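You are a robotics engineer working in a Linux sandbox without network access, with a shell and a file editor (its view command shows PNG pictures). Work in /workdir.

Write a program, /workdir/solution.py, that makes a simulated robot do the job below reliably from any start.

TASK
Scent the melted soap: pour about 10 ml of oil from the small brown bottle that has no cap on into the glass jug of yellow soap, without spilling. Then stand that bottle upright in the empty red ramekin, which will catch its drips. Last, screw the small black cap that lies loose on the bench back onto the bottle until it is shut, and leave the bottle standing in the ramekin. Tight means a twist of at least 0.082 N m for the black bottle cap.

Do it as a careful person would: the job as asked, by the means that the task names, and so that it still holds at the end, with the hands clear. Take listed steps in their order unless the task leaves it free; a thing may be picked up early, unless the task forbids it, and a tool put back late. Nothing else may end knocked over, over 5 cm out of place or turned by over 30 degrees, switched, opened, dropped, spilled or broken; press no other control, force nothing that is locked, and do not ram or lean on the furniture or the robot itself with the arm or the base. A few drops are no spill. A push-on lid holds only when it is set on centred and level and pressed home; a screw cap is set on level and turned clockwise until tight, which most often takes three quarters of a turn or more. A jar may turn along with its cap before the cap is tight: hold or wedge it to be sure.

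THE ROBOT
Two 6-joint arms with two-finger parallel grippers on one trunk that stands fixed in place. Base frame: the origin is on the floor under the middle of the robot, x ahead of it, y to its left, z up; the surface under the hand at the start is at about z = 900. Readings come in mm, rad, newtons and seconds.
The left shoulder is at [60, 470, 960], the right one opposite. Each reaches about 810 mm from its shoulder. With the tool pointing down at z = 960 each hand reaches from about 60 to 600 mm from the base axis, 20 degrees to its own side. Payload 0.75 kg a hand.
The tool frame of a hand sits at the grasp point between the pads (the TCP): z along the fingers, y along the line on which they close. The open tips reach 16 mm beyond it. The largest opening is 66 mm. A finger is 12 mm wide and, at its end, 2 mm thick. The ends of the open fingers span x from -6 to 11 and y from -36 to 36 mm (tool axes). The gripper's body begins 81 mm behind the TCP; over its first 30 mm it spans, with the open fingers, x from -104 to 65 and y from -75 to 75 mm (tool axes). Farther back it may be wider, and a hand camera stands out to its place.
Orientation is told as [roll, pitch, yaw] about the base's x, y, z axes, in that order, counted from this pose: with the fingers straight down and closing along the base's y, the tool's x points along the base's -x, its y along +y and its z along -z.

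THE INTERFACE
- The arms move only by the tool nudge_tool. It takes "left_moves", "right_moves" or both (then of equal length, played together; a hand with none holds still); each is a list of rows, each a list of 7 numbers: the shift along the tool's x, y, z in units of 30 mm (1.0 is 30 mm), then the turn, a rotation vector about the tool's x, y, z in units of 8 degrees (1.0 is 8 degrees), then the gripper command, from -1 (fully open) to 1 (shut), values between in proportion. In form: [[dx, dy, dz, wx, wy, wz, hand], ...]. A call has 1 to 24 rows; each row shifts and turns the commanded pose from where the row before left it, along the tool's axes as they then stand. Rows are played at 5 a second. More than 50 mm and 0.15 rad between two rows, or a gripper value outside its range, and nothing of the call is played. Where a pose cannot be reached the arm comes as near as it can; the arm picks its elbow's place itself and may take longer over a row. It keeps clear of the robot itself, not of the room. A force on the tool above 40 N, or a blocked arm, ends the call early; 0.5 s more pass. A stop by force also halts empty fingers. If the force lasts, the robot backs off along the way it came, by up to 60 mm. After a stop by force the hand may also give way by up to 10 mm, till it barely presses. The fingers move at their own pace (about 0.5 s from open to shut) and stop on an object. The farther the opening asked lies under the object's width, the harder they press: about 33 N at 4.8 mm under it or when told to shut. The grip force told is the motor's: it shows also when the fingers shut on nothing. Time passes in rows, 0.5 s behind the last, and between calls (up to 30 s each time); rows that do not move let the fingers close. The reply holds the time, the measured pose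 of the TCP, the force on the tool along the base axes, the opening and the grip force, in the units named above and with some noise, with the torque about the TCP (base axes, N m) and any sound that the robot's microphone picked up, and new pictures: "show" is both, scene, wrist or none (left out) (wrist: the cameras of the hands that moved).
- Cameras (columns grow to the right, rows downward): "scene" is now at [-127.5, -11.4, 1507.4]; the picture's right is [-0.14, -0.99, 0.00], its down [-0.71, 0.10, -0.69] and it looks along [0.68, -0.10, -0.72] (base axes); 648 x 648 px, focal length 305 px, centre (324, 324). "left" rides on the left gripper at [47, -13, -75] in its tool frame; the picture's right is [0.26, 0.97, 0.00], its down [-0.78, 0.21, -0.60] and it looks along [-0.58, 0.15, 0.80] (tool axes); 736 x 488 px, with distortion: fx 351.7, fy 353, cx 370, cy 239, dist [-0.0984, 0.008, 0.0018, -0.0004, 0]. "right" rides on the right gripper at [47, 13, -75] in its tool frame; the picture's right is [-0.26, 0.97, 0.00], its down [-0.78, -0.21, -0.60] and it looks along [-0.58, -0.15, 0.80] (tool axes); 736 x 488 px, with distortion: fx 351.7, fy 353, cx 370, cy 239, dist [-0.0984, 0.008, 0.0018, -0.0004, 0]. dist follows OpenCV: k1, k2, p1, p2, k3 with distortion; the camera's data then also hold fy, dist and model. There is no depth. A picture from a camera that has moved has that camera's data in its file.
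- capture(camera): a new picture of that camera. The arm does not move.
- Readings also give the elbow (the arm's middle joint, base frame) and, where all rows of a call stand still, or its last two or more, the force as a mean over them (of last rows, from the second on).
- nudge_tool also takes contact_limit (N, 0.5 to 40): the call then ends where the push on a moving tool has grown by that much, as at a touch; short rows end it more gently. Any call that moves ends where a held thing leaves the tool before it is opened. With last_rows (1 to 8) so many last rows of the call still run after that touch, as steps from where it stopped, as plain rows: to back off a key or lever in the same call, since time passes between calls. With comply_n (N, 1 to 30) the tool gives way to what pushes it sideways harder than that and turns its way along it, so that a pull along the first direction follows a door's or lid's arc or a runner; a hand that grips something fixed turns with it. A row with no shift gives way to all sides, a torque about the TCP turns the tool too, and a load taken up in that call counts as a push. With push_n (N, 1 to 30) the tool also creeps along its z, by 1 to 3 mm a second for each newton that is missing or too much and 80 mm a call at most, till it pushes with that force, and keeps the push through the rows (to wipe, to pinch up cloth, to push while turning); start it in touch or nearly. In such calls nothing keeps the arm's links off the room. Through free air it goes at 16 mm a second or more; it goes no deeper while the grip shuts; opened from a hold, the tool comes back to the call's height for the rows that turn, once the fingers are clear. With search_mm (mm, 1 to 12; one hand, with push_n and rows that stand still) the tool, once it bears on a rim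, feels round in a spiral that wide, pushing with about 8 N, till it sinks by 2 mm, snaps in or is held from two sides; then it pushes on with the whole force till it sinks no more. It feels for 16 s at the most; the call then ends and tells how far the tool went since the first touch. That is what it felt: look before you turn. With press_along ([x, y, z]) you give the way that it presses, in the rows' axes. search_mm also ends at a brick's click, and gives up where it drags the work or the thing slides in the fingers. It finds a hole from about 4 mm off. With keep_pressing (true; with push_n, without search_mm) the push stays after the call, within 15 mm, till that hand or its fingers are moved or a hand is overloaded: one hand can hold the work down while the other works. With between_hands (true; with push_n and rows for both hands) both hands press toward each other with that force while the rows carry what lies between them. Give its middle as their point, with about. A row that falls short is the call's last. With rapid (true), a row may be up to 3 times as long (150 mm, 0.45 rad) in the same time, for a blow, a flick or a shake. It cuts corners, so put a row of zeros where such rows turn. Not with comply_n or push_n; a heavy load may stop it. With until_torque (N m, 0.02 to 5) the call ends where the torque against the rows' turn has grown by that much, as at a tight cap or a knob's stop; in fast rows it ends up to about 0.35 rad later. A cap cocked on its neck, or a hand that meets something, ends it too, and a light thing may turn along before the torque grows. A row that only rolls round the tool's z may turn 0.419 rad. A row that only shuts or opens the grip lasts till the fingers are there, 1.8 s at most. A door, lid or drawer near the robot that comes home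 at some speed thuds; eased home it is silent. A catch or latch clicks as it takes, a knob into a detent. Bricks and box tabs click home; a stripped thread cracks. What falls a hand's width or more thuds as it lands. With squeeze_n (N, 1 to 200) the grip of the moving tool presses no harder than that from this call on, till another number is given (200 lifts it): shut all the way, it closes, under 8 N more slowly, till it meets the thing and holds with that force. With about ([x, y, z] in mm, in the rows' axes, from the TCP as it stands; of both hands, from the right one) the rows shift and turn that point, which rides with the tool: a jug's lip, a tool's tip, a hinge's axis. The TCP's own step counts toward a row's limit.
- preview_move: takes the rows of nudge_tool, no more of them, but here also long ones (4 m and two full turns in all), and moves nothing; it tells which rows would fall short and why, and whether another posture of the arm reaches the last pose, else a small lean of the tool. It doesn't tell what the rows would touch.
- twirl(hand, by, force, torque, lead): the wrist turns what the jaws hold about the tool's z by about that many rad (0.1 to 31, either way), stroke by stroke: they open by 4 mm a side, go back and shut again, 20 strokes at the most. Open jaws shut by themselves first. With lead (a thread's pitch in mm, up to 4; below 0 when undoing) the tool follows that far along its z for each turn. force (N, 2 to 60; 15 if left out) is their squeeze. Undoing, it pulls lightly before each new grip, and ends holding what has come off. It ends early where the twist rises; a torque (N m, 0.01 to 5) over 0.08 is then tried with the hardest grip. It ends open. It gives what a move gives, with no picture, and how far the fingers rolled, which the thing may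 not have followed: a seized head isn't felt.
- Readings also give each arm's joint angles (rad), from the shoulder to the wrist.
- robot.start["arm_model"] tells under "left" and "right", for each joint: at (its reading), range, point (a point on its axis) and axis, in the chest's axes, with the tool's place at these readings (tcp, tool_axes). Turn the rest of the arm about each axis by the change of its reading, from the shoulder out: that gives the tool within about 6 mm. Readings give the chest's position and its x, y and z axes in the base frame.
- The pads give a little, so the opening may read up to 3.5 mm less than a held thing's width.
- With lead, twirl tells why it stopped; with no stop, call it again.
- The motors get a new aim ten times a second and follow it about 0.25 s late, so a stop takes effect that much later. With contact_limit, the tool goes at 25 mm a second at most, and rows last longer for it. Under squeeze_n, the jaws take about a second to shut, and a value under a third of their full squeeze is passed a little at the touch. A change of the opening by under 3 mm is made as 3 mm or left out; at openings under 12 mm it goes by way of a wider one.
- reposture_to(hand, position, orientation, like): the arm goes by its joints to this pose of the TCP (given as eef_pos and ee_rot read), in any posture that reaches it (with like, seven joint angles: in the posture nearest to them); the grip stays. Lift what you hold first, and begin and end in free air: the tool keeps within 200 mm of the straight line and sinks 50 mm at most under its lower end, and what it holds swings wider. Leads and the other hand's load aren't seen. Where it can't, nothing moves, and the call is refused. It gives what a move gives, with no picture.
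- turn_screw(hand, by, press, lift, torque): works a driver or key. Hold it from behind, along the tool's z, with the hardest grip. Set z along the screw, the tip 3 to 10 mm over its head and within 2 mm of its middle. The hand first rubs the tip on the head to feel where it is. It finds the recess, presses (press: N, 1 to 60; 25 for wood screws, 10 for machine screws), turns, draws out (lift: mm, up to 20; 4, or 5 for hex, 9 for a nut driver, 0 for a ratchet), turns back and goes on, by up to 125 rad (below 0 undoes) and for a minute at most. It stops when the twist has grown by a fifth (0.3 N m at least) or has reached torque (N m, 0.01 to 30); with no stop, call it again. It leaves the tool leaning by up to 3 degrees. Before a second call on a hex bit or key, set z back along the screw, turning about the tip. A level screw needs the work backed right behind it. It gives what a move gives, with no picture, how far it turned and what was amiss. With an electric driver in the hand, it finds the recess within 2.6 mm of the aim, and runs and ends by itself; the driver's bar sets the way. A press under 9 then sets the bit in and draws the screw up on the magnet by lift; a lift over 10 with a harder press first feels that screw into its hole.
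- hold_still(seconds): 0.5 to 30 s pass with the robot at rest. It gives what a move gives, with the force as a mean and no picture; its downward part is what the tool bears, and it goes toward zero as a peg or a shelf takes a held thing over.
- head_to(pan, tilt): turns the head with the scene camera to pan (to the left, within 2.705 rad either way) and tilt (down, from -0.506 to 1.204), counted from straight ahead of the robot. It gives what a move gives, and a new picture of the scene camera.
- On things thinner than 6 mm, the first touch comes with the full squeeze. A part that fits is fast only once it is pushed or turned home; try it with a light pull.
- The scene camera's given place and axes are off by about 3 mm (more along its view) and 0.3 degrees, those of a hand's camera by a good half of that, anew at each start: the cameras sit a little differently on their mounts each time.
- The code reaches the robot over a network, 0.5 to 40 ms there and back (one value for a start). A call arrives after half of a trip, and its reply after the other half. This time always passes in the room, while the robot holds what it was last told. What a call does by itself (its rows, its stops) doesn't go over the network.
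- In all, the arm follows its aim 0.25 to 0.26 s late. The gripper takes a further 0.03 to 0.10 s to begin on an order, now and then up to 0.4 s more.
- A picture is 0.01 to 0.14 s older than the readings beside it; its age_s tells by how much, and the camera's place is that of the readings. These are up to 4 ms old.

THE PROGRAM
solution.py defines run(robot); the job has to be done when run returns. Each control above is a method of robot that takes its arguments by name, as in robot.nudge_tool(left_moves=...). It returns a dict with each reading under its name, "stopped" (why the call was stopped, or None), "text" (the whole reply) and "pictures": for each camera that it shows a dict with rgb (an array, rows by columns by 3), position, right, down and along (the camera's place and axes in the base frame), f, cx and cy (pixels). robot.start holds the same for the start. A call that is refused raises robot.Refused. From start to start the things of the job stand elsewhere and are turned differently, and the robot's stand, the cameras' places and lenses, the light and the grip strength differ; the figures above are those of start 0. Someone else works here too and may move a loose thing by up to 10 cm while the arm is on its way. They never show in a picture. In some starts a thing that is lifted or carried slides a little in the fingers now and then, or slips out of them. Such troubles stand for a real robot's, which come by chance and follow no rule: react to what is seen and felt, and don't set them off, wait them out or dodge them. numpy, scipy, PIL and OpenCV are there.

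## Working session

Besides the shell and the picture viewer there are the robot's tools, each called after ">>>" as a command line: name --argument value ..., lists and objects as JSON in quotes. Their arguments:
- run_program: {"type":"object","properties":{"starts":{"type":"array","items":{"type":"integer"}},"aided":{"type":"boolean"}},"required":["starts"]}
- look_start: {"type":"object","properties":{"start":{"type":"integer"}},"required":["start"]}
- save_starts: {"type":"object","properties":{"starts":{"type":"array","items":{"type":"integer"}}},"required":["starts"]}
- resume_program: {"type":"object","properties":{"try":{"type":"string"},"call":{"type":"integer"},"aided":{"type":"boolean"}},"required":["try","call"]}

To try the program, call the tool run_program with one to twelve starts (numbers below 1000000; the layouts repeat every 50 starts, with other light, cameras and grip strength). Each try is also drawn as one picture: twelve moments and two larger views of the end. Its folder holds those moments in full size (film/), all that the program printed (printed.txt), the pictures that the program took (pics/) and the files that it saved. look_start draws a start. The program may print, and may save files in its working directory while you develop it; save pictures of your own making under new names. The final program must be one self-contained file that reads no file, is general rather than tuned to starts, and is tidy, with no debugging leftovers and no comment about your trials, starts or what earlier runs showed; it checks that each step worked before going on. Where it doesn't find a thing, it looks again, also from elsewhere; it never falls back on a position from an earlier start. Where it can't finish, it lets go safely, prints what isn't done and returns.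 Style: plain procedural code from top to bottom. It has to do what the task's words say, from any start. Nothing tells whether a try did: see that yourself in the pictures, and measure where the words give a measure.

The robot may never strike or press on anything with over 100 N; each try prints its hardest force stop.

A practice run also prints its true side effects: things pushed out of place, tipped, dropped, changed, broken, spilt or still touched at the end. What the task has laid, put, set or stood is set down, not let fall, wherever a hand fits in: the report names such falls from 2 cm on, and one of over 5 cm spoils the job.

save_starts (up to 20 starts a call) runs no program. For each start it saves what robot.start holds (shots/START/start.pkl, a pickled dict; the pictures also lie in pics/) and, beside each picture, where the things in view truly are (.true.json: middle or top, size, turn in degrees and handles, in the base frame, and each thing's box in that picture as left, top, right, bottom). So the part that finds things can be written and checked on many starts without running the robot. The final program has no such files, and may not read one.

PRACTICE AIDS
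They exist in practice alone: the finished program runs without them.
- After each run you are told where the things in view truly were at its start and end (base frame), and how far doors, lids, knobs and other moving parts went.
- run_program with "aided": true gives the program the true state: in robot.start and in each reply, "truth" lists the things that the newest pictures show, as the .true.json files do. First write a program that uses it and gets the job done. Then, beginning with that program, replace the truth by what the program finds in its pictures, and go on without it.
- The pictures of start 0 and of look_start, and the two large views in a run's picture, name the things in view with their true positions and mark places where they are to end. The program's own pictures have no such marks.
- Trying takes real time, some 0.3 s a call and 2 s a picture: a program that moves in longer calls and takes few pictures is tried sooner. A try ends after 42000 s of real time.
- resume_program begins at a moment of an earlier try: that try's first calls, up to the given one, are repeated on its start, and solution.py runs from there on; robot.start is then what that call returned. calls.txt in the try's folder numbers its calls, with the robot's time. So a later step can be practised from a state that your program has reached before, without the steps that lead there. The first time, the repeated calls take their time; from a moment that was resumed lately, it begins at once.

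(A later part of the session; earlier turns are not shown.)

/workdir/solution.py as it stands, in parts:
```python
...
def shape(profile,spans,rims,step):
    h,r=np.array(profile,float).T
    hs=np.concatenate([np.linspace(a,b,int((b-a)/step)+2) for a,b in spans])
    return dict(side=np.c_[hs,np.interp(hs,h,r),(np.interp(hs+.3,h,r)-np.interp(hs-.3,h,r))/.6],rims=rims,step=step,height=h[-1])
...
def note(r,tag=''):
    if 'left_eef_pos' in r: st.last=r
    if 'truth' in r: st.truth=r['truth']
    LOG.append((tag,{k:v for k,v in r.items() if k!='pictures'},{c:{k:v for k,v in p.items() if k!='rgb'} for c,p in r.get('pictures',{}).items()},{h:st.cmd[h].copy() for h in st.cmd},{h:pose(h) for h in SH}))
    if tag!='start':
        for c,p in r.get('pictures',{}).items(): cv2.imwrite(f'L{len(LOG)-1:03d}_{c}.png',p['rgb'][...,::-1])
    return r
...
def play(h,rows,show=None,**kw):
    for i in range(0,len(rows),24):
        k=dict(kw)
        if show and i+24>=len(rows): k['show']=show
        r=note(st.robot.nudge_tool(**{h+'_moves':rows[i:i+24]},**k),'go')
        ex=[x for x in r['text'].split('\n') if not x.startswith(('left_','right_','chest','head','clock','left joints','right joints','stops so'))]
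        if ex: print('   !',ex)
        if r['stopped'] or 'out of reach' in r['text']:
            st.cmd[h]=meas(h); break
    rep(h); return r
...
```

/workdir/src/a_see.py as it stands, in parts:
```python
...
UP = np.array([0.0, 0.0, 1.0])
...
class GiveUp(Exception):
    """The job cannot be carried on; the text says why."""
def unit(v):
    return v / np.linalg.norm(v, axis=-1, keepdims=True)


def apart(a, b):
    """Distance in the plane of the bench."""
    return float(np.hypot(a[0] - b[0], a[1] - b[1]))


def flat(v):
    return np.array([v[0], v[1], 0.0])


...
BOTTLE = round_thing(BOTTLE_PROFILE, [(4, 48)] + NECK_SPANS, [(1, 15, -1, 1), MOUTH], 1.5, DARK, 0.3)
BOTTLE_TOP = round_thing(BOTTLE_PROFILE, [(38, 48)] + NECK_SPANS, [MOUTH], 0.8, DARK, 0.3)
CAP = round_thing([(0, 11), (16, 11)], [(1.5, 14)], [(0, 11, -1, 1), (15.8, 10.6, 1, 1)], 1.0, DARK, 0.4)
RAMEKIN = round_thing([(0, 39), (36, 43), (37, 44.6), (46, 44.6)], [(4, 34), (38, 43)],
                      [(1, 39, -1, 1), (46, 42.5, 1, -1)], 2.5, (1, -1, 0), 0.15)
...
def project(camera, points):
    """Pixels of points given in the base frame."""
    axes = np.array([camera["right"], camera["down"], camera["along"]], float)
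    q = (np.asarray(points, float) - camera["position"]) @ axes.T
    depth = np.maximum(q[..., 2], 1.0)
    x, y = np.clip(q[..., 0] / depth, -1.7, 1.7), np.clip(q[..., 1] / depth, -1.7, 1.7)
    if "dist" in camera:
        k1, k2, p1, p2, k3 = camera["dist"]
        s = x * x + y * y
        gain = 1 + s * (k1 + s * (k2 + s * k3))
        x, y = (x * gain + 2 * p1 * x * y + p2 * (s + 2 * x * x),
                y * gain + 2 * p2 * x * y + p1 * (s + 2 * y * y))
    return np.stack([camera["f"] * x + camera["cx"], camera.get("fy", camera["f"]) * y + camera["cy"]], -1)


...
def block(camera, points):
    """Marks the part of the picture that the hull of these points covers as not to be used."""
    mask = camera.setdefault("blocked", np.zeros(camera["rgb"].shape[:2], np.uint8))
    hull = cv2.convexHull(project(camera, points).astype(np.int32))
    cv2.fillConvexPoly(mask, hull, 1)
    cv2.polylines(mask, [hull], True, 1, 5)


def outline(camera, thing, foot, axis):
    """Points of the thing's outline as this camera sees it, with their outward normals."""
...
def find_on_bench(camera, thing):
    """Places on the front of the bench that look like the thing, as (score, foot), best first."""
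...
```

```bash
cd /workdir && python - <<'EOF'
s=open('src/a_see.py').read()
s=s.replace('''    return np.stack([camera["f"] * x + camera["cx"], camera.get("fy", camera["f"]) * y + camera["cy"]], -1)
''','''    return np.stack([camera["f"] * x + camera["cx"], camera.get("fy", camera["f"]) * y + camera["cy"]], -1) - 0.5
''')
open('src/a_see.py','w').write(s)
EOF
cat > src/b_move.py <<'EOF'


# ---------------------------------------------------------------- moving
# A pose is [x, y, z, tilt, roll, lean]. The tool always faces away from its own shoulder, which
# keeps the wrist from flipping: tilt raises the fingers from straight down toward level, lean
# swings them to the left and roll turns the tool about them.

SHOULDER = {"left": np.array([60.0, 470.0, 960.0]), "right": np.array([60.0, -470.0, 960.0])}
UPPER_ARM, FOREARM, HAND = 306.0, 300.0, 200.0
STRETCH = 590.0
FINGERS_DOWN = np.diag([-1.0, 1.0, -1.0])
WIDEST = 66.0

state = {}
arms = {}


def outward(hand, point):
    return unit(flat(point[:3] - SHOULDER[hand]))


def bearing(hand, point):
    out = outward(hand, point)
    return np.degrees(np.arctan2(out[1], out[0]))


def tool_axes(hand, pose):
    facing = Rotation.from_euler("ZYX", [bearing(hand, pose), -pose[3], pose[5]], degrees=True)
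    return facing.as_matrix() @ FINGERS_DOWN @ Rotation.from_euler("z", pose[4], degrees=True).as_matrix()


def reading(hand, name):
    return state["readings"][hand + "_" + name]


def tool_frame(hand):
    axes = Rotation.from_euler("xyz", reading(hand, "ee_rot")).as_matrix() @ FINGERS_DOWN
    return np.array(reading(hand, "eef_pos"), float), axes


def measured(hand):
    point, axes = tool_frame(hand)
    local = Rotation.from_euler("z", -bearing(hand, point), degrees=True).as_matrix() @ axes @ FINGERS_DOWN
    tilt, lean, roll = Rotation.from_matrix(local).as_euler("YXZ", degrees=True)
    return np.r_[point, -tilt, -roll, lean]


def wrist(hand, point, tilt):
    """The wrist's distance out from the shoulder and height above it."""
    tilt = np.radians(tilt)
    return apart(point, SHOULDER[hand]) - HAND * np.sin(tilt), point[2] - SHOULDER[hand][2] + HAND * np.cos(tilt)


def in_reach(hand, point, tilt, stretch=STRETCH):
    return np.hypot(*wrist(hand, point, tilt)) <= stretch


def least_tilt(hand, point, lowest, highest):
    """The steepest tool within these tilts that reaches the point, or None."""
    return next((tilt for tilt in np.arange(lowest, highest + 0.5) if in_reach(hand, point, tilt)), None)


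def joints(hand, pose):
    """Waist, shoulder, elbow and wrist angle for a pose."""
    out, up = wrist(hand, pose, pose[3])
    span, line = min(np.hypot(out, up), UPPER_ARM + FOREARM - 1), np.arctan2(out, up)
    upper = line - np.arccos((UPPER_ARM ** 2 + span ** 2 - FOREARM ** 2) / (2 * UPPER_ARM * span))
    fore = line + np.arccos((FOREARM ** 2 + span ** 2 - UPPER_ARM ** 2) / (2 * FOREARM * span))
    return np.array([np.radians(bearing(hand, pose)), upper, fore - upper, np.pi - np.radians(pose[3]) - fore])


def with_joints(hand, pose, angles):
    links = np.cumsum(angles[1:])
    out, up = np.array([np.sin(links), np.cos(links)]) @ [UPPER_ARM, FOREARM, HAND]
    point = SHOULDER[hand] + [out * np.cos(angles[0]), out * np.sin(angles[0]), up]
    return np.r_[point, 180 - np.degrees(links[2]), pose[4:]]


def joint_lag(hand, pose, way):
    """How far each joint comes to rest short of its command after moving that way (+1 or -1)."""
    load = (apart(pose, SHOULDER[hand]) - 150 * np.sin(np.radians(pose[3])) - 500) / 100
    sag = np.array([0, -19 - 7 * load, 0.5, -4])
    friction = np.array([2.3, 18 + 4 * load, 5.5, 3.5])
    return (sag + way * friction) / 1000


def take_readings(reply):
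    state["readings"] = reply
    return reply


def resync(hand):
    """Takes the command to be where an unloaded arm would have it."""
    arm, pose = arms[hand], measured(hand)
    arm["bias"] = np.zeros(4)
    arm["sent"] = with_joints(hand, pose, joints(hand, pose) + joint_lag(hand, pose, arm["way"]))
    arm["aim"] = pose


def play(hand, rows, **options):
    """Plays rows on one hand. False if they were cut short."""
    for first in range(0, len(rows), 24):
        reply = take_readings(state["robot"].nudge_tool(**{hand + "_moves": rows[first:first + 24]}, **options))
        if reply["stopped"] or "out of reach" in reply["text"]:
            arms[hand]["sent"] = measured(hand)
            return False
    return True


def rows_through(hand, poses):
    arm, rows = arms[hand], []
    for pose in poses:
        start, change = arm["sent"], pose - arm["sent"]
        count = int(max(np.linalg.norm(change[:3]) / 45, (np.linalg.norm(change[3:])
                        + abs(bearing(hand, pose) - bearing(hand, start))) / 8.4)) + 1
        for k in range(1, count + 1):
            target, axes = start + change * k / count, tool_axes(hand, arm["sent"])
            turn = Rotation.from_matrix(axes.T @ tool_axes(hand, target)).as_rotvec(degrees=True)
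            rows.append(np.r_[axes.T @ (target - arm["sent"])[:3] / 30, turn / 8, arm["grip"]].tolist())
            arm["sent"] = target
    return rows


def go(hand, point=None, tilt=None, roll=None, lean=None, step=28.0, turn=6.0, free=True, **options):
    """Moves the TCP along a straight line, leading each joint by its friction.
    step and turn are per row; free says that the tool ends in free air."""
    arm, start = arms[hand], measured(hand)
    start[4:] = arm["sent"][4:]
    aim = arm["aim"].copy()
    for place, value in ((slice(0, 3), point), (3, tilt), (4, roll), (5, lean)):
        if value is not None:
            aim[place] = value
    change = aim - start
    swing = np.linalg.norm(change[3:]) + abs(bearing(hand, aim) - bearing(hand, start))
    count = int(max(np.linalg.norm(change[:3]) / step, swing / turn)) + 1
    path = [start + change * k / count for k in range(count + 1)]
    angles = [joints(hand, pose) for pose in path]
    poses, anchor, way = [], angles[0], arm["way"]
    for k in range(1, count + 1):
        moves = np.abs(angles[k] - anchor) > 0.0015
        way = np.where(moves, np.sign(angles[k] - anchor), way)
        anchor = np.where(moves, angles[k], anchor)
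        for i in (0, 1) if k == 1 and (way != arm["way"]).any() else (k,):
            poses.append(with_joints(hand, path[i], angles[i] + joint_lag(hand, path[i], way) + arm["bias"]))
    arm["aim"], arm["way"] = aim, way
    done = play(hand, rows_through(hand, poses + poses[-1:]), **options)
    if done and free:
        pose = measured(hand)
        lag = joints(hand, arm["sent"]) - joints(hand, pose)
        arm["bias"] = np.clip(lag - joint_lag(hand, pose, way), -0.04, 0.04)
    return done


def shift(hand, by, **options):
    return go(hand, measured(hand)[:3] + by, **options)


def settle(hand, within=1.0, tries=3):
    """Repeats the last move's end until the tool is that close to it."""
    for _ in range(tries):
        error = arms[hand]["aim"] - measured(hand)
        if np.linalg.norm(error[:3]) < within and abs(error[3]) < 0.8 * within:
            return
        go(hand)


def set_gap(hand, gap, **options):
    """Opens or shuts the fingers; gives the gap that they come to."""
    arms[hand]["grip"] = 1 - 2 * gap / WIDEST
    play(hand, [[0, 0, 0, 0, 0, 0, arms[hand]["grip"]]] * 3, **options)
    return reading(hand, "finger_gap")


def begin(robot):
    state.clear()
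    state.update(robot=robot, readings=robot.start)
    for hand in SHOULDER:
        arms[hand] = dict(sent=measured(hand), aim=measured(hand), way=np.zeros(4), bias=np.zeros(4),
                          grip=-1.0, offset=np.zeros(3), slant=np.zeros(2))


def park(hand):
    """Up and out to the hand's own side, clear of the bench and of the scene camera's view."""
    pose = measured(hand)
    if pose[2] < 1050:
        above = np.r_[pose[:2], 1065.0]
        while not in_reach(hand, above, pose[3]):
            above -= 5 * outward(hand, above)
        go(hand, above)
    rest = np.array([300.0, SHOULDER[hand][1], 1150.0])
    if apart(pose, rest) > 60:
        go(hand, rest, 15, 0, 0, step=38, turn=7.5)


def hand_picture(hand):
    """A picture of the hand's camera with its own fingers marked as blocked."""
    camera = dict(state["robot"].capture(camera=hand)["pictures"][hand])
    point, axes = tool_frame(hand)
    for sign in (-1, 1):
        tip, root = (np.array([(x, sign * (reading(hand, "finger_gap") / 2 + y), z)
                               for x in (-width, width) for y in thickness])
                     for z, width, thickness in ((16.5, 6.5, (0.5, 3.5)), (-52, 29, (5, 26))))
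        block(camera, point + np.concatenate(np.linspace(tip, root, 6)) @ axes.T)
    return camera


def sight(hand, thing, foot, side, depth=None, axis=None, camera=None, least=0.6, free_tilt=4.0):
    """Looks for the thing near foot with the hand's camera; None if it is not there."""
    if axis is None:
        out = outward(hand, foot)
        axis = unit(UP + np.radians(arms[hand]["slant"]) @ np.array([out, np.cross(UP, out)]))
    seen = find_near(camera or hand_picture(hand), thing, foot, axis, side, depth or side, free_tilt)
    return seen if seen["score"] > least and seen["share"] > 0.75 * least else None


def note_slant(hand, seen):
    """A standing thing shows how the true vertical lies in this hand's readings."""
    out = outward(hand, seen["foot"])
    arms[hand]["slant"] = np.degrees([seen["axis"] @ out, seen["axis"] @ np.cross(UP, out)])


def level(hand, tilt):
    """Tilt, roll and lean that truly give this tilt, with the fingers closing level."""
    forward, sideways = arms[hand]["slant"]
    if tilt < 15:
        return tilt - forward, 0.0, -sideways
    return tilt - forward, -sideways / np.sin(np.radians(tilt)), 0.0
EOF
cat > src/z_dbg.py <<'EOF'


# ======================= development wrapper (not part of the final program)
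import pickle, traceback
np.set_printoptions(suppress=True,linewidth=220,precision=1)
LOG=[]; TRUTH={}; VERB=1
class Spy:
    def __init__(s,r): s.r=r; s.start=r.start; s.Refused=r.Refused; s.n=0; s.note('start',{},r.start)
    def note(s,name,kw,r):
        for t in r.get('truth',[]):
            if t['name']!='soap mould': TRUTH[t['name']]=dict(t,n=s.n)
        LOG.append(dict(name=name,kw=kw,r={k:v for k,v in r.items() if k!='pictures'},cams={c:{k:v for k,v in p.items() if k!='rgb'} for c,p in r.get('pictures',{}).items()}))
        for c,p in r.get('pictures',{}).items():
            if name!='start': cv2.imwrite(f'L{s.n:03d}_{c}.png',p['rgb'][...,::-1])
        ex=[x for x in r.get('text','').split('\n') if x and not x.startswith(('left_','right_','chest','head','clock','left joints','right joints','stops so'))]
        if ex and name not in('start','capture'): print(f'   !{s.n}',ex)
    def __getattr__(s,name):
        def f(**kw):
            r=getattr(s.r,name)(**kw); s.n+=1; s.note(name,kw,r); return r
        return f
def tr(name):
    for k,t in TRUTH.items():
        if name in k: return f"{name}@{t['n']} {np.array(t['centre'])} y{t['yaw']:.0f} t{t['tilt']} z{t['foot_top_z'][0]:.0f}"
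def true(name):
    for k,t in TRUTH.items():
        if name in k: return t
def rep(h):
    m=measured(h); F=np.array(reading(h,'force'))
    print(f"#{state['robot'].n} t={state['readings']['clock']:.0f} {h[0]} m={m} e={(m-arms[h]['aim'])[:5]} F={F.round()} Tz={reading(h,'wrist_torque')[2]} g={reading(h,'finger_gap')}/{reading(h,'grip_force')}")
_go,_set_gap,_find_near=go,set_gap,find_near
def go(h,*a,**k):
    r=_go(h,*a,**k)
    if VERB: rep(h)
    return r
def set_gap(h,*a,**k):
    r=_set_gap(h,*a,**k)
    if VERB: rep(h)
    return r
def overlay(camera,thing,foot,axis,img=None):
    if img is None:
        img=(255*(camera['rgb'][...,::-1]/255.)**.7).astype(np.uint8).copy()
        if 'blocked' in camera: img[camera['blocked']>0,0]+=40
    for p in project(camera,outline(camera,thing,foot,axis)[0]): img[int(np.clip(round(p[1]),0,img.shape[0]-1)),int(np.clip(round(p[0]),0,img.shape[1]-1))]=(0,255,0)
    return img
def find_near(camera,thing,foot,*a,**k):
    f=_find_near(camera,thing,foot,*a,**k); name=[n for n,v in globals().items() if v is thing and n.isupper()][0]; n=state['robot'].n
    print(f"   fit#{n} {name} sc={f['score']:.2f} sh={f['share']:.2f} foot={f['foot']} d={f['foot']-foot} ax={np.degrees(f['axis'][:2])}")
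    LOG[-1].setdefault('fits',[]).append((name,foot,a,k,f))
    cv2.imwrite(f'F{n:03d}_{name}.jpg',overlay(camera,thing,f['foot'],f['axis']))
    return f
def keep(tag=None):
    LOG[-1]['state']=pickle.dumps((arms,{k:v for k,v in state.items() if k not in('robot','readings')}))
_main=globals().get('probe') or run
def run(robot):
    spy=Spy(robot)
    try: _main(spy)
    finally: pickle.dump(LOG,open('log.pkl','wb'))
EOF
cat > mk.sh <<'EOF'
#!/bin/bash
# mk.sh [probe]: development build
cd /workdir; cat src/a_see.py src/b_move.py src/c_job.py ${1:+src/$1.py} src/z_dbg.py > solution.py; python -m py_compile solution.py; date
EOF
cat > src/c_job.py <<'EOF'


# ---------------------------------------------------------------- the job

RAMEKIN_FLOOR, RAMEKIN_TOP, RAMEKIN_WALL = 8.0, 46.0, 42.0
BOTTLE_HEIGHT, GRIP_HEIGHT = 78.6, 44.0


def locate(thing, name, least):
    """Where the scene camera sees the thing; it turns the head and parks empty hands to look again."""
    robot = state["robot"]
    pan, tilt = robot.start["head pan, tilt"]
    for attempt, swing in enumerate((0, 0, -0.3, 0.3, 0)):
        if attempt:
            for hand in arms:
                if state.get("carrying") != hand:
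                    park(hand)
            camera = take_readings(robot.head_to(pan=pan + swing, tilt=tilt))["pictures"]["scene"]
        else:
            camera = robot.capture(camera="scene")["pictures"]["scene"]
        score, foot = find_on_bench(camera, thing)[0]
        if score > least:
            return foot
    raise GiveUp("the " + name + " is nowhere to be seen")


def in_tool(hand, seen):
    point, axes = tool_frame(hand)
    return dict(foot=axes.T @ (seen["foot"] - point), axis=axes.T @ seen["axis"])


def in_base(hand, held):
    point, axes = tool_frame(hand)
    return dict(foot=point + axes @ held["foot"], axis=axes @ held["axis"])


def sight_held(hand, thing, held, side=5.0):
    """Where the thing now lies in the fingers; None if it is no longer there."""
    was = in_base(hand, held)
    seen = sight(hand, thing, was["foot"], side, axis=was["axis"], least=0.5)
    return seen and in_tool(hand, seen)


def grasp_bottle(hand, place, tilt):
    """One try at gripping the standing bottle. Gives its pose in the tool, or None."""
    out = outward(hand, place)
    set_gap(hand, WIDEST)
    foot = place + arms[hand]["offset"]
    go(hand, foot - 105 * out + 150 * UP, *level(hand, tilt))
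    go(hand, foot - 105 * out + 105 * UP)
    seen = sight(hand, BOTTLE, foot, 44, 32)
    for back, height, side in ((50, 72, 16), (18, 52, 8), (-3, GRIP_HEIGHT, 6)):
        if not seen:
            return None
        note_slant(hand, seen)
        go(hand, seen["foot"] + height * seen["axis"] - (back + 6) * out, *level(hand, tilt), step=16)
        if back < 0:
            settle(hand, 1.5, 2)
        seen = sight(hand, BOTTLE, seen["foot"], side)
    if not seen:
        return None
    arms[hand]["offset"] = seen["foot"] - place
    held = in_tool(hand, seen)
    if abs(set_gap(hand, 0) - 31) > 3:
        return None
    return sight_held(hand, BOTTLE, held)


def stand_bottle(hand, held, place):
    """Sets the bottle down in the middle of the ramekin and lets go."""
    tilt = np.degrees(np.arccos(-held["axis"][2]))
    out = outward(hand, place)
    foot = place + arms[hand]["offset"]
    go(hand, foot - 75 * out + 125 * UP, *level(hand, tilt))
    held = sight_held(hand, BOTTLE, held)
    seen = dict(foot=foot)
    for back, height, side in ((30, 62, 40), (0, 22, 10)):
        camera = hand_picture(hand)
        block_bottle(camera, in_base(hand, held))
        seen = sight(hand, RAMEKIN, seen["foot"], side, camera=camera, least=0.4, free_tilt=2)
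        if not seen:
            return None
        shift(hand, seen["foot"] - back * out + height * UP - in_base(hand, held)["foot"], step=16) if back else None
    shift(hand, seen["foot"] + 58 * UP - in_base(hand, held)["foot"], step=16)
    shift(hand, seen["foot"] + 20 * UP - in_base(hand, held)["foot"], step=12)
    shift(hand, seen["foot"] + (RAMEKIN_FLOOR - 2) * UP - in_base(hand, held)["foot"], step=4, free=False)
    set_gap(hand, 44)
    shift(hand, 62 * UP, step=14)
    return seen["foot"]


def block_bottle(camera, bottle):
    across = unit(np.cross(bottle["axis"], bottle["foot"] - camera["position"]))
    along = np.cross(bottle["axis"], across)
    angle = np.linspace(0, 2 * np.pi, 16)[:, None]
    ring = 17.5 * (np.cos(angle) * across + np.sin(angle) * along)
    block(camera, bottle["foot"] + np.r_[ring, ring + BOTTLE_HEIGHT * bottle["axis"]])


def grasp_ramekin(hand, place, tilt, side):
    """One try at pinching the ramekin's wall, on the left (side 1) or right (-1) of the arm's line.
    Gives the ramekin's middle as this hand reads it, or None."""
    out = outward(hand, place)
    foot = place + arms[hand]["offset"]
    set_gap(hand, 40)
    go(hand, foot - 95 * out + 160 * UP, *level(hand, tilt))
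    go(hand, foot - 95 * out + 115 * UP)
    seen = sight(hand, RAMEKIN, foot, 44, 32, least=0.45, free_tilt=2)
    set_gap(hand, 20)
    for back, height, within in ((40, 85, 14), (8, 62, 8)):
        if not seen:
            return None
        wall = seen["foot"] + side * RAMEKIN_WALL * np.cross(UP, out)
        out = outward(hand, wall)
        go(hand, wall - back * out + height * UP, step=16)
        seen = sight(hand, RAMEKIN, seen["foot"], within, least=0.45, free_tilt=2) or (seen if back < 20 else None)
    wall = seen["foot"] + side * RAMEKIN_WALL * np.cross(UP, out)
    go(hand, wall + (RAMEKIN_TOP - 1) * UP - 4 * out, step=10)
    settle(hand, 1.5, 1)
    arms[hand]["offset"] = seen["foot"] - place
    return seen["foot"] if 1.5 < set_gap(hand, 0) < 11 else None


def slide_ramekin(hand, place, goal):
    """Slides the ramekin over the bench from place to goal."""
    tilt = max(least_tilt(hand, spot + 50 * UP, 35, 60) or 60 for spot in (place, goal))
    side = 1 if hand == "left" else -1
    foot = grasp_ramekin(hand, place, tilt, side)
    if foot is not None:
        pinch = measured(hand)[:3]
        wall = pinch + goal - place
        for _ in range(2):
            turned = Rotation.from_euler("z", bearing(hand, wall) - bearing(hand, pinch), degrees=True)
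            wall = foot + goal - place + turned.apply(pinch - foot)
        go(hand, wall, step=14, free=False)
        shift(hand, -3 * UP, step=3, free=False)
    set_gap(hand, 20)
    shift(hand, 30 * UP, step=10)
    shift(hand, 60 * UP - 60 * outward(hand, measured(hand)))


def grasp_cap(hand, place):
    """One try at gripping the cap from above. Gives its pose in the tool, or None."""
    foot = place + arms[hand]["offset"]
    out = outward(hand, foot)
    set_gap(hand, 46)
    go(hand, foot + 130 * UP - 40 * out, 8, 0, 0)
    go(hand, foot + 75 * UP - 10 * out, *level(hand, 0))
    seen = sight(hand, CAP, foot, 44, 24, least=0.7)
    for height, side in ((46, 12), (32, 6)):
        if not seen:
            return None
        go(hand, seen["foot"] + height * seen["axis"], *level(hand, 0), step=12)
        seen = sight(hand, CAP, seen["foot"], side, least=0.7)
        if seen:
            note_slant(hand, seen)
    if not seen:
        return None
    go(hand, seen["foot"] + 22 * seen["axis"], *level(hand, 0), step=6)
    settle(hand)
    seen = sight(hand, CAP, seen["foot"], 4)
    held = in_tool(hand, seen)
    if abs(set_gap(hand, 0) - 21.3) > 2:
        return None
    shift(hand, 25 * UP, step=12)
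    return sight_held(hand, CAP, held)


def hold_bottle(hand, place):
    """One try at gripping the bottle just over the ramekin's rim, with the hand nearly level."""
    out = outward(hand, place)
    foot = place + arms[hand]["offset"] + RAMEKIN_FLOOR * UP
    set_gap(hand, 58)
    go(hand, foot - 120 * out + 150 * UP, *level(hand, 55))
    go(hand, foot - 90 * out + 90 * UP)
    seen = sight(hand, BOTTLE_TOP, foot, 36, 24)
    for back, height, tilt, side in ((60, 66, 68, 12), (25, 56, 75, 10), (8, 53, 75, 5)):
        if not seen:
            return None
        note_slant(hand, seen)
        go(hand, seen["foot"] + height * seen["axis"] - back * out, *level(hand, tilt), step=12)
        seen = sight(hand, BOTTLE_TOP, seen["foot"], side, least=0.4)
    go(hand, seen["foot"] + 48 * seen["axis"] - 8 * out, step=6)
    settle(hand, 1.2, 2)
    return seen if abs(set_gap(hand, 0) - 31) > 3 else None
EOF
cat > src/p1.py <<'EOF'
def T():
    state['robot'].capture(camera='scene'); print('   TRUE',tr('oil bottle'),tr('ramekin'),tr('bottle cap'))
def probe(robot):
    begin(robot); park('left'); park('right')
    held=None
    while not held: held=grasp_bottle('right',locate(BOTTLE,'bottle',.8),47)
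    print(held,arms['right']['slant'],arms['right']['offset']); state['carrying']='right'
    shift('right',130*UP-80*outward('right',measured('right'))); go('right',[330,-330,1080]); T()
    home=locate(RAMEKIN,'ramekin',.6); W=np.array([375,-82,900.])
    slide_ramekin('left',home,W); park('left'); T()
    W=locate(RAMEKIN,'ramekin',.6)
    print(stand_bottle('right',held,W)); state['carrying']=None; park('right'); T()
    print(grasp_cap('right',locate(CAP,'cap',.85)),arms['right']['slant'],tr('bottle cap'))
    shift('right',70*UP-60*outward('right',measured('right')))
    hold_bottle('left',W); hand_picture('left'); T()
    go('right',W+arms['right']['offset']+UP*135+outward('right',W)*15); hand_picture('right'); hand_picture('left')
    shift('right',-outward('right',W)*15-UP*10); hand_picture('right'); hand_picture('left'); T()
    go('right',roll=110,turn=8); hand_picture('right'); hand_picture('left'); T()
EOF
./mk.sh p1
```

```text
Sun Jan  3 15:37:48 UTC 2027
```

>>> run_program --starts '[0]' --aided true

```text
start 0: the program ran to its end; ended at 114 s after 96 calls; force stops 0; side effects: ramekin was pushed out of place; lemongrass oil is still touched; lemongrass oil/cap is still touched; picture: runs/017_start0/film.png
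truly, at the start (base frame, mm): lemongrass oil bottle middle [419.0, -6.0, 939.0], turned 117.0 degrees; glass measuring jug middle [653.0, -74.0, 954.0], turned 109.0 degrees; ramekin middle [402.0, 101.0, 923.0], turned -22.0 degrees; microwave time dial middle [613.0, 615.0, 1046.0], turned to 0.0 degrees (shut 0.0, open 330.0); kitchen scale tare button middle [538.0, 320.0, 919.0], slid to -0.0 (shut 0.0, open 2.0); soap mould middle [605.0, -458.0, 914.0], turned -87.0 degrees; microwave start button middle [623.0, 594.0, 946.0], slid to -0.0 (shut 0.0, open 2.0); soap mould middle [599.0, -333.0, 914.0], turned -87.0 degrees; kitchen scale middle [621.0, 379.0, 909.0], turned -87.0 degrees; microwave stop button middle [621.0, 638.0, 946.0], slid to -0.0 (shut 0.0, open 2.0); black bottle cap middle [537.0, -190.0, 908.0], turned -87.0 degrees
truly, at the end (base frame, mm): lemongrass oil bottle middle [357.0, -73.0, 948.0], turned 118.0 degrees; glass measuring jug middle [653.0, -74.0, 954.0], turned 109.0 degrees; ramekin middle [366.0, -72.0, 923.0], turned -51.0 degrees; black bottle cap middle [377.0, -88.0, 1007.0], turned -178.0 degrees; stirring spoon middle [682.0, -54.0, 965.0], turned 171.0 degrees; soap mould middle [599.0, -333.0, 914.0], turned -87.0 degrees; small dish middle [736.0, 112.0, 916.0], turned -87.0 degrees; teaspoon middle [668.0, 221.0, 907.0], turned 8.0 degrees; soap mould middle [605.0, -458.0, 914.0], turned -87.0 degrees
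truly, parts that move: microwave time dial turns from 0 (shut) to 330 (open) degrees: 0 at the start, 0 to 0 on the way, 0 at the end; kitchen scale tare button slides from 0 (shut) to 2 (open) mm: -0 at the start, -0 to -0 on the way, -0 at the end; microwave start button slides from 0 (shut) to 2 (open) mm: -0 at the start, -0 to -0 on the way, -0 at the end; microwave stop button slides from 0 (shut) to 2 (open) mm: -0 at the start, -0 to -0 on the way, -0 at the end; spray button slides from 0 (shut) to 6 (open) mm: -0 at the start, -0 to -0 on the way, -0 at the end
88 t1 z924
#69 t=89 r m=[ 480.7 -225.  1017.1   -1.8   -0.4    6.8] e=[-0.9  0.3 -1.   0.1 -0.4] F=[22. 12.  4.] Tz=-0.05 g=21.4/32.8
#70 t=91 l m=[ 297.7  470.4 1149.4   14.9    0.1    0.1] e=[-2.3  0.4 -0.6 -0.1  0.1] F=[ 3.  0. -8.] Tz=0.06 g=57.7/0.2
#71 t=95 l m=[ 300.7   31.9 1065.7   54.9    0.5    0.5] e=[-1.4  0.   0.7 -0.1  0.5] F=[-6. 13. -4.] Tz=0.01 g=57.7/0.0
#72 t=97 l m=[ 319.8    7.8 1004.7   54.9    0.8    0.3] e=[ 3.   2.1 -0.3 -0.1  0.8] F=[-6. 12. -0.] Tz=0.06 g=57.7/0.1
   fit#73 BOTTLE_TOP sc=0.94 sh=0.81 foot=[360.1 -73.9 910.6] d=[-1.  -1.3 -4.4] ax=[-0.4  0.3]
#74 t=99 l m=[330.3 -23.1 978.   68.8   0.9   0.4] e=[ 0.2 -1.7  1.4  0.4  0.7] F=[ 1. -1.  7.] Tz=0.06 g=57.7/0.0
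   fit#75 BOTTLE_TOP sc=0.81 sh=0.74 foot=[355.3 -72.9 910.3] d=[-4.8  1.  -0.3] ax=[0.  0.5]
#76 t=100 l m=[341.  -49.5 964.6  75.2   0.3   0. ] e=[-2.1  1.2 -1.7 -0.2  0.6] F=[-6. 14.  4.] Tz=-0.08 g=57.7/0.1
   fit#77 BOTTLE_TOP sc=0.62 sh=0.70 foot=[356.7 -71.3 909.6] d=[ 1.3  1.6 -0.7] ax=[-0.2  1.2]
#78 t=102 l m=[351.7 -63.5 963.2  76.    0.2   0. ] e=[-0.8 -0.2  0.6 -0.1  0.6] F=[-8. 15.  2.] Tz=-0.09 g=57.7/0.1
   fit#79 BOTTLE_TOP sc=0.50 sh=0.31 foot=[351.1 -68.  913.4] d=[-5.6  3.3  3.8] ax=[1.5 2.1]
#80 t=103 l m=[350.5 -60.9 961.7  76.5   0.3  -0.1] e=[ 2.1 -1.6  0.3  0.4  0.7] F=[  6. -14.  -4.] Tz=0.05 g=57.7/0.2
#81 t=104 l m=[350.  -59.4 961.3  76.2  -0.2   0.2] e=[ 1.6 -0.1 -0.1  0.1  0.2] F=[ 12. -14.  -6.] Tz=-0.04 g=57.5/0.3
#82 t=105 l m=[347.3 -59.2 961.5  75.9   0.1   0.3] e=[-1.1  0.1  0.1 -0.2  0.6] F=[  9. -13.  -6.] Tz=-0.06 g=57.5/0.0
#83 t=106 l m=[345.2 -59.7 961.   75.7   0.3  -0.1] e=[-3.2 -0.4 -0.4 -0.4  0.7] F=[  7. -15.   0.] Tz=0.05 g=30.5/33.1
   TRUE oil bottle@85 [357. -73. 948.] y118 t2 z908 ramekin@85 [366. -72. 923.] y-51 t0 z900 bottle cap@85 [ 485. -220. 1002.] y-88 t1 z993
#86 t=109 r m=[ 383.9  -81.3 1033.5   -2.    -0.1    6.4] e=[-0.8 -0.1  0.7 -0.2 -0.1] F=[-17. -19. -11.] Tz=-0.01 g=21.4/33.1
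#89 t=110 r m=[ 375.1  -90.7 1021.3   -1.9    0.1    6.5] e=[ 0.5  2.4 -2.2 -0.   0.1] F=[18. 20.  8.] Tz=-0.01 g=21.4/33.4
   TRUE oil bottle@92 [357. -73. 948.] y118 t2 z908 ramekin@92 [366. -72. 923.] y-51 t0 z900 bottle cap@92 [ 379.  -82. 1004.] y-69 t1 z996
#93 t=114 r m=[ 373.9  -94.3 1023.4   -1.9  109.5    6.5] e=[-0.7 -1.2 -0.1 -0.1 -0.5] F=[13. 14.  3.] Tz=0.03 g=21.4/32.8
   TRUE oil bottle@96 [357. -73. 948.] y118 t2 z908 ramekin@96 [366. -72. 923.] y-51 t0 z900 bottle cap@96 [ 377.  -88. 1007.] y-178 t1 z998
```

```bash
cd /workdir; cat mk.sh; wc -l src/*.py; cat src/a_see.py
```

```text
#!/bin/bash
# mk.sh [probe]: development build
cd /workdir; cat src/a_see.py src/b_move.py src/c_job.py ${1:+src/$1.py} src/z_dbg.py > solution.py; python -m py_compile solution.py; date
  192 src/a_see.py
  227 src/b_move.py
  185 src/c_job.py
   18 src/p1.py
   57 src/z_dbg.py
  679 total
"""Pour oil into the soap, stand the bottle in the ramekin and screw its cap on.

Lengths are in mm and angles in degrees unless they are joint angles (rad).
"""
import cv2
import numpy as np
from scipy.spatial.transform import Rotation

UP = np.array([0.0, 0.0, 1.0])
BENCH = 900.0


class GiveUp(Exception):
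    """The job cannot be carried on; the text says why."""


def unit(v):
    return v / np.linalg.norm(v, axis=-1, keepdims=True)


def apart(a, b):
    """Distance in the plane of the bench."""
    return float(np.hypot(a[0] - b[0], a[1] - b[1]))


def flat(v):
    return np.array([v[0], v[1], 0.0])


# ---------------------------------------------------------------- seeing
# Every thing of the job is round. It is found by laying its outline on the picture.

def round_thing(profile, spans, rims, step, colour, contrast):
    """profile: (height, radius); spans: heights whose sides show well;
    rims: (height, radius, 1 top or -1 bottom, 1 outer arc or -1 the arc across an opening);
    colour: weights of red, green and blue that make the thing stand out by about contrast."""
    heights, radii = np.array(profile, float).T
    h = np.concatenate([np.linspace(a, b, int((b - a) / step) + 2) for a, b in spans])
    slope = (np.interp(h + 0.3, heights, radii) - np.interp(h - 0.3, heights, radii)) / 0.6
    return dict(side=np.c_[h, np.interp(h, heights, radii), slope], rims=rims, step=step,
                profile=profile, middle=(h.min() + h.max()) / 2,
                colour=np.array(colour, np.float32), contrast=contrast)


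DARK = (-1 / 3, -1 / 3, -1 / 3)
BOTTLE_PROFILE = [(0, 14.5), (2, 16.3), (49, 16.3), (52.3, 15.4), (62.5, 7.8), (78.6, 7.65)]
NECK_SPANS = [(54, 60.5), (66.5, 68.5), (76.5, 77.3)]
MOUTH = (78.5, 7.3, 1, 1)
BOTTLE = round_thing(BOTTLE_PROFILE, [(4, 48)] + NECK_SPANS, [(1, 15, -1, 1), MOUTH], 1.5, DARK, 0.3)
BOTTLE_TOP = round_thing(BOTTLE_PROFILE, [(38, 48)] + NECK_SPANS, [MOUTH], 0.8, DARK, 0.3)
CAP = round_thing([(0, 11), (16, 11)], [(1.5, 14)], [(0, 11, -1, 1), (15.8, 10.6, 1, 1)], 1.0, DARK, 0.4)
RAMEKIN = round_thing([(0, 39), (36, 43), (37, 44.6), (46, 44.6)], [(4, 34), (38, 43)],
                      [(1, 39, -1, 1), (46, 42.5, 1, -1)], 2.5, (1, -1, 0), 0.15)
JUG = round_thing([(0, 58), (109, 75)], [(30, 104)], [(26, 62, -1, 1), (107, 75, 1, 1)], 4.0,
                  (-0.42, -0.42, 1.08), 0.08)


def project(camera, points):
    """Pixels of points given in the base frame."""
    axes = np.array([camera["right"], camera["down"], camera["along"]], float)
    q = (np.asarray(points, float) - camera["position"]) @ axes.T
    depth = np.maximum(q[..., 2], 1.0)
    x, y = np.clip(q[..., 0] / depth, -1.7, 1.7), np.clip(q[..., 1] / depth, -1.7, 1.7)
    if "dist" in camera:
        k1, k2, p1, p2, k3 = camera["dist"]
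        s = x * x + y * y
        gain = 1 + s * (k1 + s * (k2 + s * k3))
        x, y = (x * gain + 2 * p1 * x * y + p2 * (s + 2 * x * x),
                y * gain + 2 * p2 * x * y + p1 * (s + 2 * y * y))
    return np.stack([camera["f"] * x + camera["cx"], camera.get("fy", camera["f"]) * y + camera["cy"]], -1) - 0.5


def sample(camera, image, points):
    """Values of a one-channel image where the points show; NaN outside it."""
    pixels = project(camera, points).astype(np.float32)
    row = pixels.reshape(-1, 2)
    grid = np.r_[row, np.zeros((-len(row) % 512, 2), np.float32)].reshape(-1, 512, 2)
    values = cv2.remap(image, grid, None, cv2.INTER_LINEAR, borderValue=np.nan)
    return values.ravel()[:len(row)].reshape(pixels.shape[:-1])


def tint(camera, colour):
    """How much of a colour each pixel has, whatever the light; NaN where the view is blocked."""
    rgb = cv2.GaussianBlur(camera["rgb"].astype(np.float32), (0, 0), 0.7)
    image = rgb @ np.asarray(colour, np.float32) / np.float32(np.percentile(rgb[::4, ::4].mean(-1), 80))
    if "blocked" in camera:
        image[camera["blocked"] > 0] = np.nan
    return image


def block(camera, points):
    """Marks the part of the picture that the hull of these points covers as not to be used."""
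    mask = camera.setdefault("blocked", np.zeros(camera["rgb"].shape[:2], np.uint8))
    hull = cv2.convexHull(project(camera, points).astype(np.int32))
    cv2.fillConvexPoly(mask, hull, 1)
    cv2.polylines(mask, [hull], True, 1, 5)


def outline(camera, thing, foot, axis):
    """Points of the thing's outline as this camera sees it, with their outward normals."""
    offset = camera["position"] - foot
    eye = offset @ axis
    distance = np.linalg.norm(offset - eye * axis)
    near = (offset - eye * axis) / distance
    across = np.cross(axis, near)
    h, r, slope = thing["side"].T
    cos = (r - slope * (h - eye)) / distance
    h, r, slope, cos = (v[np.abs(cos) < 0.8, None] for v in (h, r, slope, cos))
    points, normals = [], []
    for sign in (-1, 1):
        out = cos * near + sign * np.sqrt(1 - cos * cos) * across
        points.append(foot + h * axis + r * out)
        normals.append(unit(out - slope * axis))
    for h, r, end, arc in thing["rims"]:
        angle = np.arange(0, 2 * np.pi, thing["step"] / r)[:, None]
        shows = (np.cos(angle[:, 0]) - r / distance) * np.sign((h - eye) * end) * arc > 0.25
        out = (np.cos(angle) * near + np.sin(angle) * across)[shows]
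        rim = foot + h * axis + r * out
        normal = unit(np.cross(np.cross(axis, out), rim - camera["position"]))
        points.append(rim)
        normals.append(normal * np.sign(np.sum(normal * (arc * out + end * axis), 1))[:, None])
    return np.concatenate(points), np.concatenate(normals)


def best_shift(camera, image, thing, foot, axis, shifts, gap):
    """The shifted place at which the outline parts the thing's colour from the rest best."""
    points, normals = outline(camera, thing, foot, axis)
    every = max(1, len(points) // 70)
    points, normals = points[::every] + shifts[:, None], gap * normals[::every]
    step = sample(camera, image, points - normals) - sample(camera, image, points + normals)
    seen = np.maximum(np.isfinite(step).sum(1), 0.6 * len(normals))
    score = np.nansum(np.clip(step / thing["contrast"], -1, 1), 1) / seen
    return foot + shifts[score.argmax()], float(score.max())


def fit_edges(camera, image, thing, foot, axis, free_tilt, free_height=30.0):
    """Draws the outline onto the nearest edges. Gives foot, axis and the share of it that fits."""
    middle = foot + axis * thing["middle"]
    middle0, axis0 = middle, axis
    prior = 1 / np.array([30, 30, free_height] + [np.radians(free_tilt)] * 3)
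    pixel = np.linalg.norm(middle - camera["position"]) / camera["f"]
    for reach in (3, 2, 1.5, 1, 1):
        points, normals = outline(camera, thing, middle - axis * thing["middle"], axis)
        reach = max(reach * thing["step"] ** 0.5, 2.5 * pixel)
        t = np.arange(-reach - 2 * pixel, reach + 2 * pixel, pixel / 2)
        values = sample(camera, image, points[:, None] + t[:, None] * normals[:, None])
        drop, t = values[:, :-6] - values[:, 6:], t[3:-3]
        seen = np.isfinite(drop).all(1)
        drop = np.nan_to_num(drop)
        at, row = np.clip(drop.argmax(1), 1, len(t) - 2), np.arange(len(points))
        before, peak, after = drop[row, at - 1], drop[row, at], drop[row, at + 1]
        edge = t[at] + pixel / 4 * np.clip((before - after) / np.minimum(before - 2 * peak + after, -1e-6), -2, 2)
        found = seen & (peak > thing["contrast"] / 3)
        design = np.c_[normals, np.cross(points - middle, normals)]
        pull = np.r_[middle0 - middle, np.cross(axis, axis0)]
        change = np.zeros(6)
        for scale in (reach / 2, reach / 4, pixel):
            weight = found / (1 + ((edge - design @ change) / max(scale, pixel)) ** 2) / (3 * pixel)
            change = np.linalg.lstsq(np.r_[design * weight[:, None], np.diag(prior)],
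                                     np.r_[edge * weight, pull * prior], rcond=None)[0]
        middle, axis = middle + change[:3], unit(axis + np.cross(change[3:], axis))
    fits = found & (np.abs(edge - design @ change) < max(0.4 * thing["step"], 0.5, 1.2 * pixel))
    return middle - axis * thing["middle"], axis, fits.sum() / max(seen.sum(), 0.5 * len(points))


def find_near(camera, thing, foot, axis=UP, side=10.0, depth=10.0, free_tilt=4.0):
    """The thing within side of the line of sight to where it is expected, and depth along it."""
    image = tint(camera, thing["colour"])
    sight = unit(foot + axis * thing["middle"] - camera["position"])
    right = unit(np.cross(sight, camera["down"]))
    step = max(2.0, thing["step"])
    sideways = np.linspace(-side, side, 2 * int(side / step) + 1)
    grid = np.meshgrid(sideways, sideways, np.linspace(-depth, depth, 2 * int(depth / 8) + 1))
    shifts = np.stack(grid, -1).reshape(-1, 3) @ np.array([right, np.cross(sight, right), sight])
    foot, score = best_shift(camera, image, thing, foot, axis, shifts, 0.75 * step)
    foot, axis, share = fit_edges(camera, image, thing, foot, axis, free_tilt)
    return dict(foot=foot, axis=axis, score=score, share=share)


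def find_on_bench(camera, thing):
    """Places on the front of the bench that look like the thing, as (score, foot), best first."""
    image = tint(camera, thing["colour"])
    tile = np.arange(-28.0, 29.0, 4.0)
    shifts = np.stack(np.meshgrid(tile, tile, [0.0]), -1).reshape(-1, 3)
    gap = 1.2 * (np.linalg.norm(camera["position"] - [500, 0, BENCH]) / camera["f"])
    found = [best_shift(camera, image, thing, np.array([x, y, BENCH]), UP, shifts, gap)
             for x in np.arange(280.0, 830.0, 60.0) for y in np.arange(-540.0, 480.0, 60.0)]
    places = []
    for foot, score in sorted(found, key=lambda place: -place[1])[:8]:
        if all(apart(foot, other) > 30 for _, other in places):
            places.append((score, fit_edges(camera, image, thing, foot, UP, 0.01, 0.01)[0]))
    return places
```

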